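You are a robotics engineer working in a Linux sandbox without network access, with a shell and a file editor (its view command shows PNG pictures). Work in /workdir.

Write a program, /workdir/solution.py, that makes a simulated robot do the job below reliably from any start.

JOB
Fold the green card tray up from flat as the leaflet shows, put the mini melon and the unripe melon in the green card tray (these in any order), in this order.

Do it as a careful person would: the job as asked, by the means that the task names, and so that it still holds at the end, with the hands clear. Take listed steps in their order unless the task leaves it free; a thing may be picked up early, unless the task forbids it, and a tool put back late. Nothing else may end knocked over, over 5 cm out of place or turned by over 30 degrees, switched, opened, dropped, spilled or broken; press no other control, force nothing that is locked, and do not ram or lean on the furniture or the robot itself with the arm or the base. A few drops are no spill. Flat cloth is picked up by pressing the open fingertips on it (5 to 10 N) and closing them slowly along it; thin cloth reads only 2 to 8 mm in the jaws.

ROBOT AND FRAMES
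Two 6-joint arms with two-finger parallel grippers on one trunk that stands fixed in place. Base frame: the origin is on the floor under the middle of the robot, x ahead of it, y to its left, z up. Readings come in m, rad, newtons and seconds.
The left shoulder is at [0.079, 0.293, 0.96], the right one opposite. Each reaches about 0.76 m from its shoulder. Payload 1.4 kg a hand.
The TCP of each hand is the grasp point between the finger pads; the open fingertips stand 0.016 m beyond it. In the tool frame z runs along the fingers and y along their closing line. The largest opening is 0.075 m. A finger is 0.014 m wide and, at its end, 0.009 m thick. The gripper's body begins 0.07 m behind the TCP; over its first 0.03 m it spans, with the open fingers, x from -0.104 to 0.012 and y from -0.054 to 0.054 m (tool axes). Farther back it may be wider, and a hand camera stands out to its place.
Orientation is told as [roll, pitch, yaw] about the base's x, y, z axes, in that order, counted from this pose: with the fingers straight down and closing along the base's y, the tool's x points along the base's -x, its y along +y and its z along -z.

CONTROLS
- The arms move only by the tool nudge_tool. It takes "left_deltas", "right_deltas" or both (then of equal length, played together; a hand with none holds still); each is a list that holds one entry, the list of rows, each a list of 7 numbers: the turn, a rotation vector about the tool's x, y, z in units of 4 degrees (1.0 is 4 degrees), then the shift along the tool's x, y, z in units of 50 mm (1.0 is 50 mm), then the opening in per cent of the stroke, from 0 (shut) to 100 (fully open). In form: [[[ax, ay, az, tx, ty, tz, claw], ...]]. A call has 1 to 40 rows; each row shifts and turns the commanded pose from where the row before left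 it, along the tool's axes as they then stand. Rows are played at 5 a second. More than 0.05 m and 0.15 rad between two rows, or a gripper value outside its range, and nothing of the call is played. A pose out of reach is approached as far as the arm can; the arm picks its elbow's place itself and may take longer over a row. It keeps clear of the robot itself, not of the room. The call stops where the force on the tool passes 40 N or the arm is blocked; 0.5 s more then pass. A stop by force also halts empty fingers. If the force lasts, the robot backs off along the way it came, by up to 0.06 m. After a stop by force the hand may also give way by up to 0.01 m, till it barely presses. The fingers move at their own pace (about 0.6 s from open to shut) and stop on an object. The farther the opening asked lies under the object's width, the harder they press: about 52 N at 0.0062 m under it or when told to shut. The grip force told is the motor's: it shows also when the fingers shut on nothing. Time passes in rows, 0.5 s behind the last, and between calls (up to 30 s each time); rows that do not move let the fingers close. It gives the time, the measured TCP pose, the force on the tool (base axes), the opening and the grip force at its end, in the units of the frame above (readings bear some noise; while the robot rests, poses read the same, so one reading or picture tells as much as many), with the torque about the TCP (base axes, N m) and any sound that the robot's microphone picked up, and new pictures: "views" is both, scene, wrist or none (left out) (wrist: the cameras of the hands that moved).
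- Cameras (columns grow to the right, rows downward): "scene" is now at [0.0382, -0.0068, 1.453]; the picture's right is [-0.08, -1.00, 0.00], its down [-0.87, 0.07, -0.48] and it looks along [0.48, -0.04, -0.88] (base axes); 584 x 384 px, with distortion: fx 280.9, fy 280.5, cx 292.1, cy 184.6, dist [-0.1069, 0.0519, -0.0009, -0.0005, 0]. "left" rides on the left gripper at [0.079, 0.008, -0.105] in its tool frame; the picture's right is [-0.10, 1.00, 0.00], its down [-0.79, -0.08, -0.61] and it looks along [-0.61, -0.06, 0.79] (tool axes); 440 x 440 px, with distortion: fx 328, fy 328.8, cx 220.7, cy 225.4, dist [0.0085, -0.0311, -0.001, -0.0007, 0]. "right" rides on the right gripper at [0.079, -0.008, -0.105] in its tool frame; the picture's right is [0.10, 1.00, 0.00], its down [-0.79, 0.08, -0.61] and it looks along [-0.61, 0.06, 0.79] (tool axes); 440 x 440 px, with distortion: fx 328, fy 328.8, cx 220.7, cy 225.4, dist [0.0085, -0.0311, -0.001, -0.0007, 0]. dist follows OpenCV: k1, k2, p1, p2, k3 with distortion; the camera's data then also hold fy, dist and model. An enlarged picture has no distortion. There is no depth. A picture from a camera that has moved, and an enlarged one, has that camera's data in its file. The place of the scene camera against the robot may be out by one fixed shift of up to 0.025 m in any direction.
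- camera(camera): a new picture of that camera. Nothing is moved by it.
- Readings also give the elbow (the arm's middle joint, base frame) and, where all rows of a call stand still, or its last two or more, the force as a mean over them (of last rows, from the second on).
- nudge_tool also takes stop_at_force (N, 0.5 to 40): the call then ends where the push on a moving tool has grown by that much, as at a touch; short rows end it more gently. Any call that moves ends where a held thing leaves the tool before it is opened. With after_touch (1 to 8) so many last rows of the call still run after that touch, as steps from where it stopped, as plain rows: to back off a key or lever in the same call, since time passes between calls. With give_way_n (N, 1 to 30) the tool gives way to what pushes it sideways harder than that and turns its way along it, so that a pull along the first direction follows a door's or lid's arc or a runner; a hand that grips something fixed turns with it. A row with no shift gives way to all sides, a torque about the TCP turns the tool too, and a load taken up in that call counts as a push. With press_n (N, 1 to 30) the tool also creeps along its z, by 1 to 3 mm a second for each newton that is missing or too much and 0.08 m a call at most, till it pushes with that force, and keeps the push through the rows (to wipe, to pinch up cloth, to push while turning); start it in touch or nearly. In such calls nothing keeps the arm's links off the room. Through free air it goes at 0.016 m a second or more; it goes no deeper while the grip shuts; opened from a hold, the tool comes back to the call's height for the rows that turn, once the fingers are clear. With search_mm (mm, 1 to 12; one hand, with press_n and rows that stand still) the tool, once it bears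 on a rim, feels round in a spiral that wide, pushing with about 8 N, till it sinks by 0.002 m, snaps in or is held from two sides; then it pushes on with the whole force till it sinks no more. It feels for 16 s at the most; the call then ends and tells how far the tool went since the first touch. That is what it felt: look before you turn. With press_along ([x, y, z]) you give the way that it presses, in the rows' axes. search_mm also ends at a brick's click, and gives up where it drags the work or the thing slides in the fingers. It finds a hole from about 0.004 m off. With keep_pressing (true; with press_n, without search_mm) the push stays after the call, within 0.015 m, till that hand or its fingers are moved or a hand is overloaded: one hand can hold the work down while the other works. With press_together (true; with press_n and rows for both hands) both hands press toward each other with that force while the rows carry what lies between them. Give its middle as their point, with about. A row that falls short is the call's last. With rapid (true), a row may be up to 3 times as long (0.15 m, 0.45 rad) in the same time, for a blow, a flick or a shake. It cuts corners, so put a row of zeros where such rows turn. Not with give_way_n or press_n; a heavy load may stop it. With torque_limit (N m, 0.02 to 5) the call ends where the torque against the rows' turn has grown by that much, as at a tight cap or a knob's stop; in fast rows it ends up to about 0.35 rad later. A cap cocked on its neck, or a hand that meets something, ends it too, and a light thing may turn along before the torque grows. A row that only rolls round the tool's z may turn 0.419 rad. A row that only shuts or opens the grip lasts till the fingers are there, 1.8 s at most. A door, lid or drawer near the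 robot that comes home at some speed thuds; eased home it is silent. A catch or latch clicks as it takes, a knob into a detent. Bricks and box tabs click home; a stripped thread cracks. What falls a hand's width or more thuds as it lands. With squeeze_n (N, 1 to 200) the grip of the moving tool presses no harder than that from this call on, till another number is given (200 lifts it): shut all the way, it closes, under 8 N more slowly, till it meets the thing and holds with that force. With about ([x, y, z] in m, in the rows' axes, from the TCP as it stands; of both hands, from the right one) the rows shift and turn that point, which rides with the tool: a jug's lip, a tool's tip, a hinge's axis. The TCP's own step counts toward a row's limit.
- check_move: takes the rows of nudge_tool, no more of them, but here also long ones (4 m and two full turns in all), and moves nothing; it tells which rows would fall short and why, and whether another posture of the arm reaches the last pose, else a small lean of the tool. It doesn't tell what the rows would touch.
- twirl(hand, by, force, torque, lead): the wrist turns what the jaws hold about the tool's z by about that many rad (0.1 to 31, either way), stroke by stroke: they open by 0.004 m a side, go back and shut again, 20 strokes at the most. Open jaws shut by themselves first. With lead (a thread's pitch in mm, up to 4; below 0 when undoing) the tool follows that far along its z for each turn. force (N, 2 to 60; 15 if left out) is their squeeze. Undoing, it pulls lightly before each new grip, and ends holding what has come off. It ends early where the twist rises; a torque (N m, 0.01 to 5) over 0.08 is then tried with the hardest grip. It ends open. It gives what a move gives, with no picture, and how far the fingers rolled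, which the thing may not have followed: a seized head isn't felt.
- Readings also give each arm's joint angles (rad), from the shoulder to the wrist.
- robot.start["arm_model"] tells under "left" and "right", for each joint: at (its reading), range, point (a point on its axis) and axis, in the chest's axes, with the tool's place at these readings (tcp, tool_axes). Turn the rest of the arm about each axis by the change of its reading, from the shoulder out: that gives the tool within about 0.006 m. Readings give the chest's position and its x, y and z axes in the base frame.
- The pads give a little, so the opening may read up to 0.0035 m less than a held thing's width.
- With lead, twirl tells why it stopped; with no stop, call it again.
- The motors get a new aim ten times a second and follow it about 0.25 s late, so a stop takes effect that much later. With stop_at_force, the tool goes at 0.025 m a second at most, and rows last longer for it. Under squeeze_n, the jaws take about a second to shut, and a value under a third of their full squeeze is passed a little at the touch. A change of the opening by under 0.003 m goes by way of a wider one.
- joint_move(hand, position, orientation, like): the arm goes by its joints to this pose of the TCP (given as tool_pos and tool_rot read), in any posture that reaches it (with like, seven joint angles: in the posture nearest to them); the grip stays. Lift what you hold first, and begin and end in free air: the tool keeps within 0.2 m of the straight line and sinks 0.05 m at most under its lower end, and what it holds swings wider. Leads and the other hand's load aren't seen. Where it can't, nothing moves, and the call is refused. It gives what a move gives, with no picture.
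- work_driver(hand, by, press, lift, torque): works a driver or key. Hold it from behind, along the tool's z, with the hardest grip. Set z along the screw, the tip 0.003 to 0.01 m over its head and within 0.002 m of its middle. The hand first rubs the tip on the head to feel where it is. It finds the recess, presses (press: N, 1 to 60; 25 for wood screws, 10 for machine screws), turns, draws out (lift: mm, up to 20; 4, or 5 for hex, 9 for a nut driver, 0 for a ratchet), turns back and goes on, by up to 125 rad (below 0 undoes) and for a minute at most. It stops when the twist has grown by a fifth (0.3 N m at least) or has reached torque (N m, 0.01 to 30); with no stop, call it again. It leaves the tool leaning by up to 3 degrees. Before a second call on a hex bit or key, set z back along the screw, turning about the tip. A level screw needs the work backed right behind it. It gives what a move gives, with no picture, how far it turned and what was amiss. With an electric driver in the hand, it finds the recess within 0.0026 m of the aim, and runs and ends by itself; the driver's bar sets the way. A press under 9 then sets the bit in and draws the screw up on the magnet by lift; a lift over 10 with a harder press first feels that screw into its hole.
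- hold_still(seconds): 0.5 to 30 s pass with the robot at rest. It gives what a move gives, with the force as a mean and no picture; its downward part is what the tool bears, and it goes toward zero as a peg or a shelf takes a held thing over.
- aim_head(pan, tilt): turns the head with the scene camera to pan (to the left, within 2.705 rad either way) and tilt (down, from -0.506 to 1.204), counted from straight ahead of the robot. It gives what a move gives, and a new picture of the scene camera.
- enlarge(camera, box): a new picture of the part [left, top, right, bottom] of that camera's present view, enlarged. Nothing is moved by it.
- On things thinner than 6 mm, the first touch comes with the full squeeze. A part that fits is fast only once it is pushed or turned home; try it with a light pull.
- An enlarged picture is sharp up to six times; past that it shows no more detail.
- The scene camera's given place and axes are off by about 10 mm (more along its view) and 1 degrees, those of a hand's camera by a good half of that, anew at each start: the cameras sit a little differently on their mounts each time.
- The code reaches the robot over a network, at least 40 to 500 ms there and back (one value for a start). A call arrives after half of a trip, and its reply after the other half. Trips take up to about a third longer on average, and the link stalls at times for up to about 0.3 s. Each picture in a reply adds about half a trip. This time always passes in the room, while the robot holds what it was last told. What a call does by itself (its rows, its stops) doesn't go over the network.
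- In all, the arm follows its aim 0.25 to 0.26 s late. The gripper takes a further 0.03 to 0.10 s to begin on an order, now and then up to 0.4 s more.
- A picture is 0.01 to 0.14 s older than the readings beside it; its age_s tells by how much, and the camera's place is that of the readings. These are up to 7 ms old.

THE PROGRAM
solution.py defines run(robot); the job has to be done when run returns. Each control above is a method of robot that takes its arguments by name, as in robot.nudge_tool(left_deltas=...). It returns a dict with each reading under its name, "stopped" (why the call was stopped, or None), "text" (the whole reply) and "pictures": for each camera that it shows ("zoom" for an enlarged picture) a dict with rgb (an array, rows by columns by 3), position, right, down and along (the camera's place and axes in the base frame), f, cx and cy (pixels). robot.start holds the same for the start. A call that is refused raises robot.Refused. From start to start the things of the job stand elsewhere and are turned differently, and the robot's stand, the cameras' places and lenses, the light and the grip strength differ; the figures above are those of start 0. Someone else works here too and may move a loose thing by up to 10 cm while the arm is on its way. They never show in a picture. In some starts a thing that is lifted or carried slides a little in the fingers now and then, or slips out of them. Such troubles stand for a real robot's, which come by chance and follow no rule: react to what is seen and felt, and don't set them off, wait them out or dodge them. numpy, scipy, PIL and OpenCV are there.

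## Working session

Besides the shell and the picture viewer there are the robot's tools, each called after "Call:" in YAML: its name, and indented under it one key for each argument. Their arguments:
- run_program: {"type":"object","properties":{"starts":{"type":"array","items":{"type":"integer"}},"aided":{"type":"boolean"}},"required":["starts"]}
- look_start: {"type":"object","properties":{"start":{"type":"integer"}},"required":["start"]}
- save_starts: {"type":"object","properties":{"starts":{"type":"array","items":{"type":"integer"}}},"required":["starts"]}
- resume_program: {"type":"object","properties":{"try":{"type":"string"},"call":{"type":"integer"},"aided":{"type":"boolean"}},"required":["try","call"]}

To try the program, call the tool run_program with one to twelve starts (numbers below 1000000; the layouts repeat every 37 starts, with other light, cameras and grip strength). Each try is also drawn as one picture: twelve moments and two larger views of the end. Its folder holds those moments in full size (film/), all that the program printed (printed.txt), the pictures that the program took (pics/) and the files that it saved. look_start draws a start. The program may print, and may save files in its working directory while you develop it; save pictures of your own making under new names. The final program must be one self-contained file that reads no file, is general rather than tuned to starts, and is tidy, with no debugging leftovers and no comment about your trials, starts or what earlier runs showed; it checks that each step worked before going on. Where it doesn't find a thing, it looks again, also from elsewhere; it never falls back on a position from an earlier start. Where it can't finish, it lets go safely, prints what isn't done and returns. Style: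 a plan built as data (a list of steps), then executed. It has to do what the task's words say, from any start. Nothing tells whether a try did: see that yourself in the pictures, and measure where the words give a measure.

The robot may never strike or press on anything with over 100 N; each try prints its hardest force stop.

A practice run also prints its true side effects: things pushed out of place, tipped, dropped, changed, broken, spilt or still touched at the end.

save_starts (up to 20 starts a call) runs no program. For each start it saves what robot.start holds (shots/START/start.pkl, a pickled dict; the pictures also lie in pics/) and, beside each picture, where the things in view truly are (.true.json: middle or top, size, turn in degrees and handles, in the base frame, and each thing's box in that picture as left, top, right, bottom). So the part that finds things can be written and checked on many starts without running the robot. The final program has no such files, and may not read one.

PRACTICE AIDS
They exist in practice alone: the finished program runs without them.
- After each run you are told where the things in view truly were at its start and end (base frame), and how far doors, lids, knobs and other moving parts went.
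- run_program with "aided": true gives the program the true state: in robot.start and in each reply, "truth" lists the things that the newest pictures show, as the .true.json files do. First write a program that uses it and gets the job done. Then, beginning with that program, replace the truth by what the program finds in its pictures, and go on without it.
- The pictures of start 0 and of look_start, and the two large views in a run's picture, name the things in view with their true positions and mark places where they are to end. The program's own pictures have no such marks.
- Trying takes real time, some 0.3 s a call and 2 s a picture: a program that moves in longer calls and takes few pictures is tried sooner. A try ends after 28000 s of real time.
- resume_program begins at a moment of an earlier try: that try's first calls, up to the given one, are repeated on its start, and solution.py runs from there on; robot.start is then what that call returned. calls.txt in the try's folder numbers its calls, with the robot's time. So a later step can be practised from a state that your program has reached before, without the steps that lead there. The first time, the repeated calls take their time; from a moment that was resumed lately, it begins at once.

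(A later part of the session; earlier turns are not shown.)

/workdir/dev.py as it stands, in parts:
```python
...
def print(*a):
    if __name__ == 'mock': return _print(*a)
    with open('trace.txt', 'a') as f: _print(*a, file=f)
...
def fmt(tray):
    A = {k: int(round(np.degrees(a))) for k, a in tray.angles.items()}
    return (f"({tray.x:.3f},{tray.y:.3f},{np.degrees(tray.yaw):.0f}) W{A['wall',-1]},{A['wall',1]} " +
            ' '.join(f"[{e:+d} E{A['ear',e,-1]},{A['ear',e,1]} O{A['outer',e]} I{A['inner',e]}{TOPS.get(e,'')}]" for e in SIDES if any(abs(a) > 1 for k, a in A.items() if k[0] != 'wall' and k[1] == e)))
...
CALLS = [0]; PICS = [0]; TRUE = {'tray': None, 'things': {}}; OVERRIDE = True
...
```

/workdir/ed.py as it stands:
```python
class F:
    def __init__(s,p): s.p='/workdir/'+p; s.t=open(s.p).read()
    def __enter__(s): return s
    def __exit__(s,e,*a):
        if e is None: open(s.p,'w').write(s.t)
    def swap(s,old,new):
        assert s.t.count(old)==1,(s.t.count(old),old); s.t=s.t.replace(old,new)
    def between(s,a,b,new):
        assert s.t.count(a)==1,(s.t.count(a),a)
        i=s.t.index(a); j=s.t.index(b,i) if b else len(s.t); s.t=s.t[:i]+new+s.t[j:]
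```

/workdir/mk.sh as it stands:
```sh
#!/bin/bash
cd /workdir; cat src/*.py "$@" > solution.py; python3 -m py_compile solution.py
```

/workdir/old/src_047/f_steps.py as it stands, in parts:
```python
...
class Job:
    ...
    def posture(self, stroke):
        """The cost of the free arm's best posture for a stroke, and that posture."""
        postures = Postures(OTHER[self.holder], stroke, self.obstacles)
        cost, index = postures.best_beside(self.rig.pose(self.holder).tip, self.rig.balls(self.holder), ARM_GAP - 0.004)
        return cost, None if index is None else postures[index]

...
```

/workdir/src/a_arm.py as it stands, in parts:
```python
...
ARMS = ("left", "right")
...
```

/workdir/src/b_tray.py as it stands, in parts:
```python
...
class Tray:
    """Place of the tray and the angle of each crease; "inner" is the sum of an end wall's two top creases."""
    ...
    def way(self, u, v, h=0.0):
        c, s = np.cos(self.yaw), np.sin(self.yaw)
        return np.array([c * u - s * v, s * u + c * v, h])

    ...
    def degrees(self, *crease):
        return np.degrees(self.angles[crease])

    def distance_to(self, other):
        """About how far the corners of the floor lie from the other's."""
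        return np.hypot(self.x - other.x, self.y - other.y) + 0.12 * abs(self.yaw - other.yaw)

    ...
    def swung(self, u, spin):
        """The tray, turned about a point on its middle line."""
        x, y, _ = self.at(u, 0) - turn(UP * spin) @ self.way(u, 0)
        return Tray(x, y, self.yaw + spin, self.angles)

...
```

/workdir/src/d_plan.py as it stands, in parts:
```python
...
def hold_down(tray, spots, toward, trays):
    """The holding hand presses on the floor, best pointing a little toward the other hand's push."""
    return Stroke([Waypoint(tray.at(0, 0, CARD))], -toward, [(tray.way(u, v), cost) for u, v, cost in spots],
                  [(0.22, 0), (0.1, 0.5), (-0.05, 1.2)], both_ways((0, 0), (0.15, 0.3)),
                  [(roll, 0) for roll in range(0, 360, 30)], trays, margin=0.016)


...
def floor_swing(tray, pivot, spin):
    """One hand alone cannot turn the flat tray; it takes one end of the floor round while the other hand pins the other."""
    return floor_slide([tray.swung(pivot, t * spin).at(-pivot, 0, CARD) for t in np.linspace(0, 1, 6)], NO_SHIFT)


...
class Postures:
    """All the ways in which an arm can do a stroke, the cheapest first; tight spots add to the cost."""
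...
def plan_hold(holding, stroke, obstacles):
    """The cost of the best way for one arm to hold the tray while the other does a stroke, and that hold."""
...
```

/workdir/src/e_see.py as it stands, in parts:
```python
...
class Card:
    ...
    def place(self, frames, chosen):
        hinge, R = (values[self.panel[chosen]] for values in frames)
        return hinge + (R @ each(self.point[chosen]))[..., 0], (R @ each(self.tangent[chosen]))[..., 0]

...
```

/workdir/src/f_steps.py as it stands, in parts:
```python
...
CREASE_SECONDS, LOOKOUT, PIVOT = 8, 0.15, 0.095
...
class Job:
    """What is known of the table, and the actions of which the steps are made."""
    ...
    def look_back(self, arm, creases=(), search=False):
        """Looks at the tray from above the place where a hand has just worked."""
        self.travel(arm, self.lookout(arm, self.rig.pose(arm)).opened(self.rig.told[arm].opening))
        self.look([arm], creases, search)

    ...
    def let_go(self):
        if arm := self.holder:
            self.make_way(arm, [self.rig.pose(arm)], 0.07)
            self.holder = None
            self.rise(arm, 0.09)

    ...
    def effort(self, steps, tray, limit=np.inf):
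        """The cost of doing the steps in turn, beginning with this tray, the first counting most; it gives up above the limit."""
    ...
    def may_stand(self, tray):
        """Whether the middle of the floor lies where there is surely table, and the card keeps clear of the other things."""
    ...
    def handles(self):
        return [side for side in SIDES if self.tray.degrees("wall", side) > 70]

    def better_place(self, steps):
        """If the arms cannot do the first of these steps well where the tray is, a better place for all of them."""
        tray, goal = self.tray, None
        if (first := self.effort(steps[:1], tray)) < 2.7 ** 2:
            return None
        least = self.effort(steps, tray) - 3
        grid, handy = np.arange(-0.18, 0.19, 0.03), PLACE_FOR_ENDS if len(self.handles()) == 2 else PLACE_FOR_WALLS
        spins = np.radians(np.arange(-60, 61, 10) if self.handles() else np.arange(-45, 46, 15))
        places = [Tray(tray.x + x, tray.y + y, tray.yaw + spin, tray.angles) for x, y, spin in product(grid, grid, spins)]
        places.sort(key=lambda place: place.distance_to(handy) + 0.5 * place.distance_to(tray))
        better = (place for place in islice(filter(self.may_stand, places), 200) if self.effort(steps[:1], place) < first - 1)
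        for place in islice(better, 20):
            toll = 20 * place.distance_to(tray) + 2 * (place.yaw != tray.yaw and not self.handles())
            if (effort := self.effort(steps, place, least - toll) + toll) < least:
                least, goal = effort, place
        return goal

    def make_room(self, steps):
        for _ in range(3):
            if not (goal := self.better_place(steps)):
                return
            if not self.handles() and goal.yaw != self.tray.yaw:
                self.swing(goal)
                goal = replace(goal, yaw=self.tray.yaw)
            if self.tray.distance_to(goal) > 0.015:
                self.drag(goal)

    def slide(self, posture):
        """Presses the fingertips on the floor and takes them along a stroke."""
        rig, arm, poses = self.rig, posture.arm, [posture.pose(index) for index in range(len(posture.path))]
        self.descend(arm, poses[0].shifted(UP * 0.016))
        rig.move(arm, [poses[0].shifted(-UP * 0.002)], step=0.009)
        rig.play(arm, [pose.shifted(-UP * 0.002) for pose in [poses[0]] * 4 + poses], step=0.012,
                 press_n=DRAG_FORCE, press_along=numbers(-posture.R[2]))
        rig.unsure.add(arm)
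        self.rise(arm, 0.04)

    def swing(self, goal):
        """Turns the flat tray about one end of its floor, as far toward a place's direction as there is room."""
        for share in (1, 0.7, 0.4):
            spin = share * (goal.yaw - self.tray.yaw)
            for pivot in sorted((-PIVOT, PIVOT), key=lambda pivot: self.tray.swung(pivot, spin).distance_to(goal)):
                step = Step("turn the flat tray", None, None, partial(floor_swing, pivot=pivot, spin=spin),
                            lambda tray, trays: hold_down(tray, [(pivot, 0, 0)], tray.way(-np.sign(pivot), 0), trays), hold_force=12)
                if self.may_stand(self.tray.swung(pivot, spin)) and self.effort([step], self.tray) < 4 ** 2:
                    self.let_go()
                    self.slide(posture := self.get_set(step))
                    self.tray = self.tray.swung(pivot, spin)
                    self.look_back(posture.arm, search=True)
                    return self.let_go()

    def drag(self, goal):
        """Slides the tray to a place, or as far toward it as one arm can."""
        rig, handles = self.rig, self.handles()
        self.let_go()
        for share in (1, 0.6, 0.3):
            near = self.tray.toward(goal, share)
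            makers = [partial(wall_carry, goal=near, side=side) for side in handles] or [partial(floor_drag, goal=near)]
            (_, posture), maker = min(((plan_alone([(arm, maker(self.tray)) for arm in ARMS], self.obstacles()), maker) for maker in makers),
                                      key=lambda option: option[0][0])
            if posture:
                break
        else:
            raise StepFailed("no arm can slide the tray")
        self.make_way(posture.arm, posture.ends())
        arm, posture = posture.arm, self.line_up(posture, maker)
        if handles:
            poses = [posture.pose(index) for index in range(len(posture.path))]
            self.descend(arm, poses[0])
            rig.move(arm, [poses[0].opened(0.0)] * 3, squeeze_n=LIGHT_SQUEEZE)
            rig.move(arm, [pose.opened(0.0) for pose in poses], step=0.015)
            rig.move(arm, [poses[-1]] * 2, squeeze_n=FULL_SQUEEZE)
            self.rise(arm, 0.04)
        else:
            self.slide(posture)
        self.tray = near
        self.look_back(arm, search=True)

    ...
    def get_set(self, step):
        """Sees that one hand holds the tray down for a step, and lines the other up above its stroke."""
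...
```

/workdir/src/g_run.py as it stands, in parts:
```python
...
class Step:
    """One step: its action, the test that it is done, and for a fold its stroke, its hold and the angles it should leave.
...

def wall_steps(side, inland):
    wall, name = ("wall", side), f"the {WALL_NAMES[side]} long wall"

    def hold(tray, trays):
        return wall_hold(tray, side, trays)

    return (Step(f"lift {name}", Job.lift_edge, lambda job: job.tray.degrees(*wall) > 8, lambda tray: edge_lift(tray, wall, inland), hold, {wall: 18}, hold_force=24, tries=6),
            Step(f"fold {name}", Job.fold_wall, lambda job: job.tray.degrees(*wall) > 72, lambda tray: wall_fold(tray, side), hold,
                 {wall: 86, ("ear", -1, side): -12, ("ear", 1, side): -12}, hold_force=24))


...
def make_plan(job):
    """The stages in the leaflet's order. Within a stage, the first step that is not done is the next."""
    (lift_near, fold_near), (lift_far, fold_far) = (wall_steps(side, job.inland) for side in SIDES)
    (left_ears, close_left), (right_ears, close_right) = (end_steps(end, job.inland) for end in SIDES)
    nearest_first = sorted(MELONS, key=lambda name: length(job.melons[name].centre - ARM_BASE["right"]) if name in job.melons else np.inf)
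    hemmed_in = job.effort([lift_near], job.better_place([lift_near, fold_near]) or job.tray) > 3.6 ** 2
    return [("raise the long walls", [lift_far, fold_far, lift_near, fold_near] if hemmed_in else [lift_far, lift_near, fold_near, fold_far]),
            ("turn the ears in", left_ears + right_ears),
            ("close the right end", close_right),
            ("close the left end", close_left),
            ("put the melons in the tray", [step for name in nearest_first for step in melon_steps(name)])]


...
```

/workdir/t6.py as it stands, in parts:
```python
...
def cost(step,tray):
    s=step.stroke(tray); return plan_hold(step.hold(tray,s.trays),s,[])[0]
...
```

```bash
cd /workdir && cat > /tmp/p.py <<'EOF'
from ed import F
with F('src/f_steps.py') as f:
    f.swap('''        spins = np.radians(np.arange(-60, 61, 10) if self.handles() else np.arange(-45, 46, 15))
''', '''        spins = np.radians(np.arange(-60, 61, 10)) if self.handles() else [0, *filter(self.pivots, np.radians([-45, -30, -15, 15, 30, 45]))]
''')
    f.between('''    def swing(self, goal):''', '''    def drag(self, goal):''', '''    def pivots(self, spin):
        return [pivot for pivot in (-PIVOT, PIVOT) if self.may_stand(self.tray.swung(pivot, spin))]

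    def swing(self, goal):
        """Turns the flat tray about one end of its floor, till it lies in the direction of a place."""
        spin = goal.yaw - self.tray.yaw
        for pivot in sorted(self.pivots(spin), key=lambda pivot: self.tray.swung(pivot, spin).distance_to(goal)):
            step = Step("turn the flat tray", None, None, partial(floor_swing, pivot=pivot, spin=spin),
                        lambda tray, trays: hold_down(tray, [(pivot, 0, 0)], tray.way(-np.sign(pivot), 0), trays), hold_force=12)
            if self.effort([step], self.tray) < 4 ** 2:
                self.let_go()
                self.slide(posture := self.get_set(step))
                self.tray = self.tray.swung(pivot, spin)
                self.look_back(posture.arm, search=True)
                return self.let_go()

''')
EOF
python3 /tmp/p.py; ./mk.sh dev.py && time timeout 570 python3 mock.py 13 8 10 19 32 6| cut -c1-400
```

```text
13 (0.297,0.147,-58)  229s cpu 437 costs 2 inf 7 inf inf inf inf SWING (0.267,0.147,-28) W ; to (0.267,0.147,-58) W ; SWING (0.297,0.147,-43) W ; to (0.297,0.147,-58) W ; ! lift the near long wall: the arms cannot reach that part of the tray ; SWING (0.267,0.117,-28) W ; to (0.267,0.117,-58) W ; SWING (0.267,0.117,-43) W ; ! fold the near long wall: the arms cannot reach that part of the tray ; St
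8 (0.504,0.197,-97)  691s cpu 118 costs 1 3 5 2 3 2 2 1 2 0 1 1 0 0 1 SWING (0.444,0.107,-67) W ; to (0.444,0.107,-67) W ; SWING (0.474,0.077,-37) W ; to (0.474,0.077,-67) W ; to (0.474,0.077,-97) W
10 (0.463,0.218,-101) 712s cpu 99 costs 1 0 1 2 2 1 2 2 2 0 1 1 0 0 0 to (0.403,0.068,-101)  ; SWING (0.433,0.038,-131)  ; to (0.433,0.038,-131)  ; to (0.433,0.128,-91) W
19 (0.516,0.258,-112) 684s cpu 92 costs 1 1 1 2 2 1 2 2 3 0 0 1 0 0 0 to (0.426,0.138,-112)  ; SWING (0.456,0.108,-157)  ; to (0.456,0.108,-157)  ; to (0.426,0.138,-97) W
32 (0.462,0.202,-105) 673s cpu 86 costs 1 1 1 2 2 2 3 1 2 0 0 0 1 0 0 to (0.402,0.112,-105)  ; SWING (0.432,0.142,-60) W ; to (0.432,0.142,-60) W ; to (0.402,0.142,-90) W
6 (0.481,0.207,-82)  648s cpu 83 costs 1 2 3 2 2 2 2 1 2 1 0 1 1 0 0 SWING (0.421,0.147,-67) W ; to (0.421,0.147,-67) W ; to (0.391,0.177,-87) W
real	8m4.790s
user	14m55.264s
sys	0m19.370s
```

```bash
cd /workdir && cat > t8.py <<'EOF'
import os; os.environ['OMP_NUM_THREADS']=os.environ['OPENBLAS_NUM_THREADS']='1'
from vlib import *
for T in (Tray(.444,.107,np.radians(-67)),Tray(.297,.147,np.radians(-58)),Tray(.504,.197,np.radians(-97)),Tray(.43,.16,np.radians(-91))):
  for spin in np.radians([15,30,45]):
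    o=f'{fmt(T)} {np.degrees(spin):.0f}: '
    for pivot in (-PIVOT,PIVOT):
        s=floor_swing(T,pivot,spin); h=hold_down(T,[(pivot,0,0)],T.way(-np.sign(pivot),0),[])
        o+=f' | {plan_hold(h,s,[])[0]:.1f} '+' '.join(f'{a[0]}:{(Postures(a,s,[]).cost[:1]).round(1)}{(Postures(a,h,[]).cost[:1]).round(1)}' for a in ARMS)
    print(o)
EOF
python3 t8.py
```

```text
(0.444,0.107,-67) W0,0  15:  | inf l:[0.3][0.] r:[][] | 0.2 l:[0.][0.8] r:[1.2][0.]
(0.444,0.107,-67) W0,0  30:  | inf l:[0.6][0.] r:[][] | 0.4 l:[0.][0.8] r:[1.5][0.]
(0.444,0.107,-67) W0,0  45:  | inf l:[0.6][0.] r:[][] | 0.7 l:[0.][0.8] r:[][0.]
(0.297,0.147,-58) W0,0  15:  | 1.6 l:[0.][1.2] r:[0.2][] | inf l:[][0.] r:[][0.]
(0.297,0.147,-58) W0,0  30:  | 2.7 l:[0.][1.2] r:[0.9][] | inf l:[][0.] r:[][0.]
(0.297,0.147,-58) W0,0  45:  | inf l:[0.][1.2] r:[][] | inf l:[][0.] r:[][0.]
(0.504,0.197,-97) W0,0  15:  | inf l:[0.4][0.] r:[][] | 0.6 l:[0.][0.] r:[][0.6]
(0.504,0.197,-97) W0,0  30:  | inf l:[0.7][0.] r:[][] | 0.7 l:[0.][0.] r:[][0.6]
(0.504,0.197,-97) W0,0  45:  | inf l:[1.3][0.] r:[][] | 0.9 l:[0.][0.] r:[][0.6]
(0.430,0.160,-91) W0,0  15:  | 0.8 l:[0.][0.] r:[0.8][] | 0.0 l:[0.][0.] r:[][0.]
(0.430,0.160,-91) W0,0  30:  | 2.9 l:[0.2][0.] r:[2.9][] | 0.0 l:[0.][0.] r:[][0.]
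(0.430,0.160,-91) W0,0  45:  | inf l:[0.4][0.] r:[][] | 0.0 l:[0.][0.] r:[][0.]
```

```bash
cd /workdir && cat > /tmp/p.py <<'EOF'
from ed import F
with F('src/f_steps.py') as f:
    f.swap('''        spins = np.radians(np.arange(-60, 61, 10)) if self.handles() else [0, *filter(self.pivots, np.radians([-45, -30, -15, 15, 30, 45]))]
''', '''        spins = np.radians(np.arange(-60, 61, 10) if self.handles() else [-45, -25, 0, 25, 45])
''')
    f.swap('''islice(filter(self.may_stand, places), 200) if self.effort(steps[:1], place) < first - 1)''',
           '''islice(filter(self.moves_to, places), 120) if self.effort(steps[:1], place) < first - 1)''')
    f.swap('''            toll = 20 * place.distance_to(tray) + 2 * (place.yaw != tray.yaw and not self.handles())''',
           '''            toll = 20 * place.distance_to(tray) + len(self.moves_to(place)) - 1''')
    f.between('''    def make_room(self, steps):''', '''    def slide(self, posture):''', '''    def moves_to(self, goal):
        """The moves, if there are any, that take the tray to a place. A flat tray is first slid, then swung."""
        spin = goal.yaw - self.tray.yaw
        if not self.may_stand(goal):
            return []
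        if self.handles() or not spin:
            return [partial(self.drag, goal)]
        for pivot in (PIVOT, -PIVOT):
            start = goal.swung(pivot, -spin)
            if self.may_stand(start) and self.effort([swing_step(pivot, spin)], start) < 3 ** 2:
                return [partial(self.drag, start), partial(self.swing, pivot, spin)]
        return []

    def make_room(self, steps):
        for _ in range(3):
            if not (goal := self.better_place(steps)):
                return
            for move in self.moves_to(goal):
                move()

''')
    f.between('''    def pivots(self, spin):''', '''    def drag(self, goal):''', '''    def swing(self, pivot, spin):
        """Turns the flat tray about one end of its floor."""
        self.let_go()
        self.slide(posture := self.get_set(swing_step(pivot, spin)))
        self.tray = self.tray.swung(pivot, spin)
        self.look_back(posture.arm, search=True)
        self.let_go()

''')
    f.swap('''        rig, handles = self.rig, self.handles()
        self.let_go()
''', '''        rig, handles = self.rig, self.handles()
        if self.tray.distance_to(goal) < 0.015:
            return
        self.let_go()
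''')
with F('src/g_run.py') as f:
    f.swap('''def wall_steps(side, inland):''', '''def swing_step(pivot, spin):
    return Step("turn the flat tray", None, None, partial(floor_swing, pivot=pivot, spin=spin),
                lambda tray, trays: hold_down(tray, [(pivot, 0, 0)], tray.way(-np.sign(pivot), 0), trays), hold_force=12)


def wall_steps(side, inland):''')
with F('dev.py') as f:
    f.swap('''    def swing(self, goal):
        print(f'== #{CALLS[0]} drag SWING', fmt(goal)[:19]); Job.swing(self, goal)''', '''    def swing(self, pivot, spin):
        print(f'== #{CALLS[0]} drag SWING', pivot, fmt(self.tray.swung(pivot, spin))[:19]); Job.swing(self, pivot, spin)''')
EOF
python3 /tmp/p.py; ./mk.sh dev.py && time timeout 570 python3 mock.py 13 8 10 19 | cut -c1-400
```

```text
13 (0.297,0.147,-58)  273s cpu 165 costs 2 2 5 5 inf inf inf inf to (0.267,0.057,-58) W ; to (0.297,0.237,-48) W ; to (0.327,0.177,-48) W ; ! turn in the near ear of the left end: the arms cannot reach that part of the tray ; Stopped: could not turn in the near ear of the left end. Not done: turn the ears in; close the right end; close the left end; put the melons in the tr
8 (0.504,0.197,-97)  727s cpu 89 costs 0 2 1 1 2 2 1 2 1 3 0 1 1 0 0 0 to (0.544,0.066,-97) W ; SWING 0.095 (0.474,0.047,-52) W ; to (0.500,0.049,-52) W ; SWING 0.095 (0.474,0.017,-27) W ; to (0.444,0.077,-87) W
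10 (0.463,0.218,-101) 690s cpu 107 costs 1 1 1 2 2 2 2 2 2 0 0 1 0 0 0 to (0.403,0.068,-101)  ; to (0.402,0.108,-101)  ; SWING 0.095 (0.463,0.068,-146)  ; to (0.403,0.128,-86) W
19 (0.516,0.258,-112) 669s cpu 71 costs 0 2 2 2 2 2 2 2 3 0 0 1 0 0 0 to (0.422,0.191,-112)  ; SWING 0.095 (0.456,0.168,-137)  ; to (0.426,0.138,-97) W
real	4m4.303s
user	7m6.189s
sys	0m7.963s
```

```bash
cd /workdir && cat > /tmp/p.py <<'EOF'
from ed import F
with F('src/g_run.py') as f:
    f.swap('''("turn the ears in", left_ears + right_ears),''', '''("turn the ears in", [replace(step, tries=2, needed=False) for step in left_ears] + right_ears),''')
EOF
python3 /tmp/p.py; ./mk.sh dev.py && timeout 200 python3 mock.py 11 | cut -c1-300; (nohup python3 mock.py > mock_all.txt 2>&1 &)
```

```text
11 (0.393,0.092,-30)  643s cpu 30 costs 1 3 2 2 1 2 1 2 0 0 0 0 0 0 to (0.393,0.092,-80) W
```

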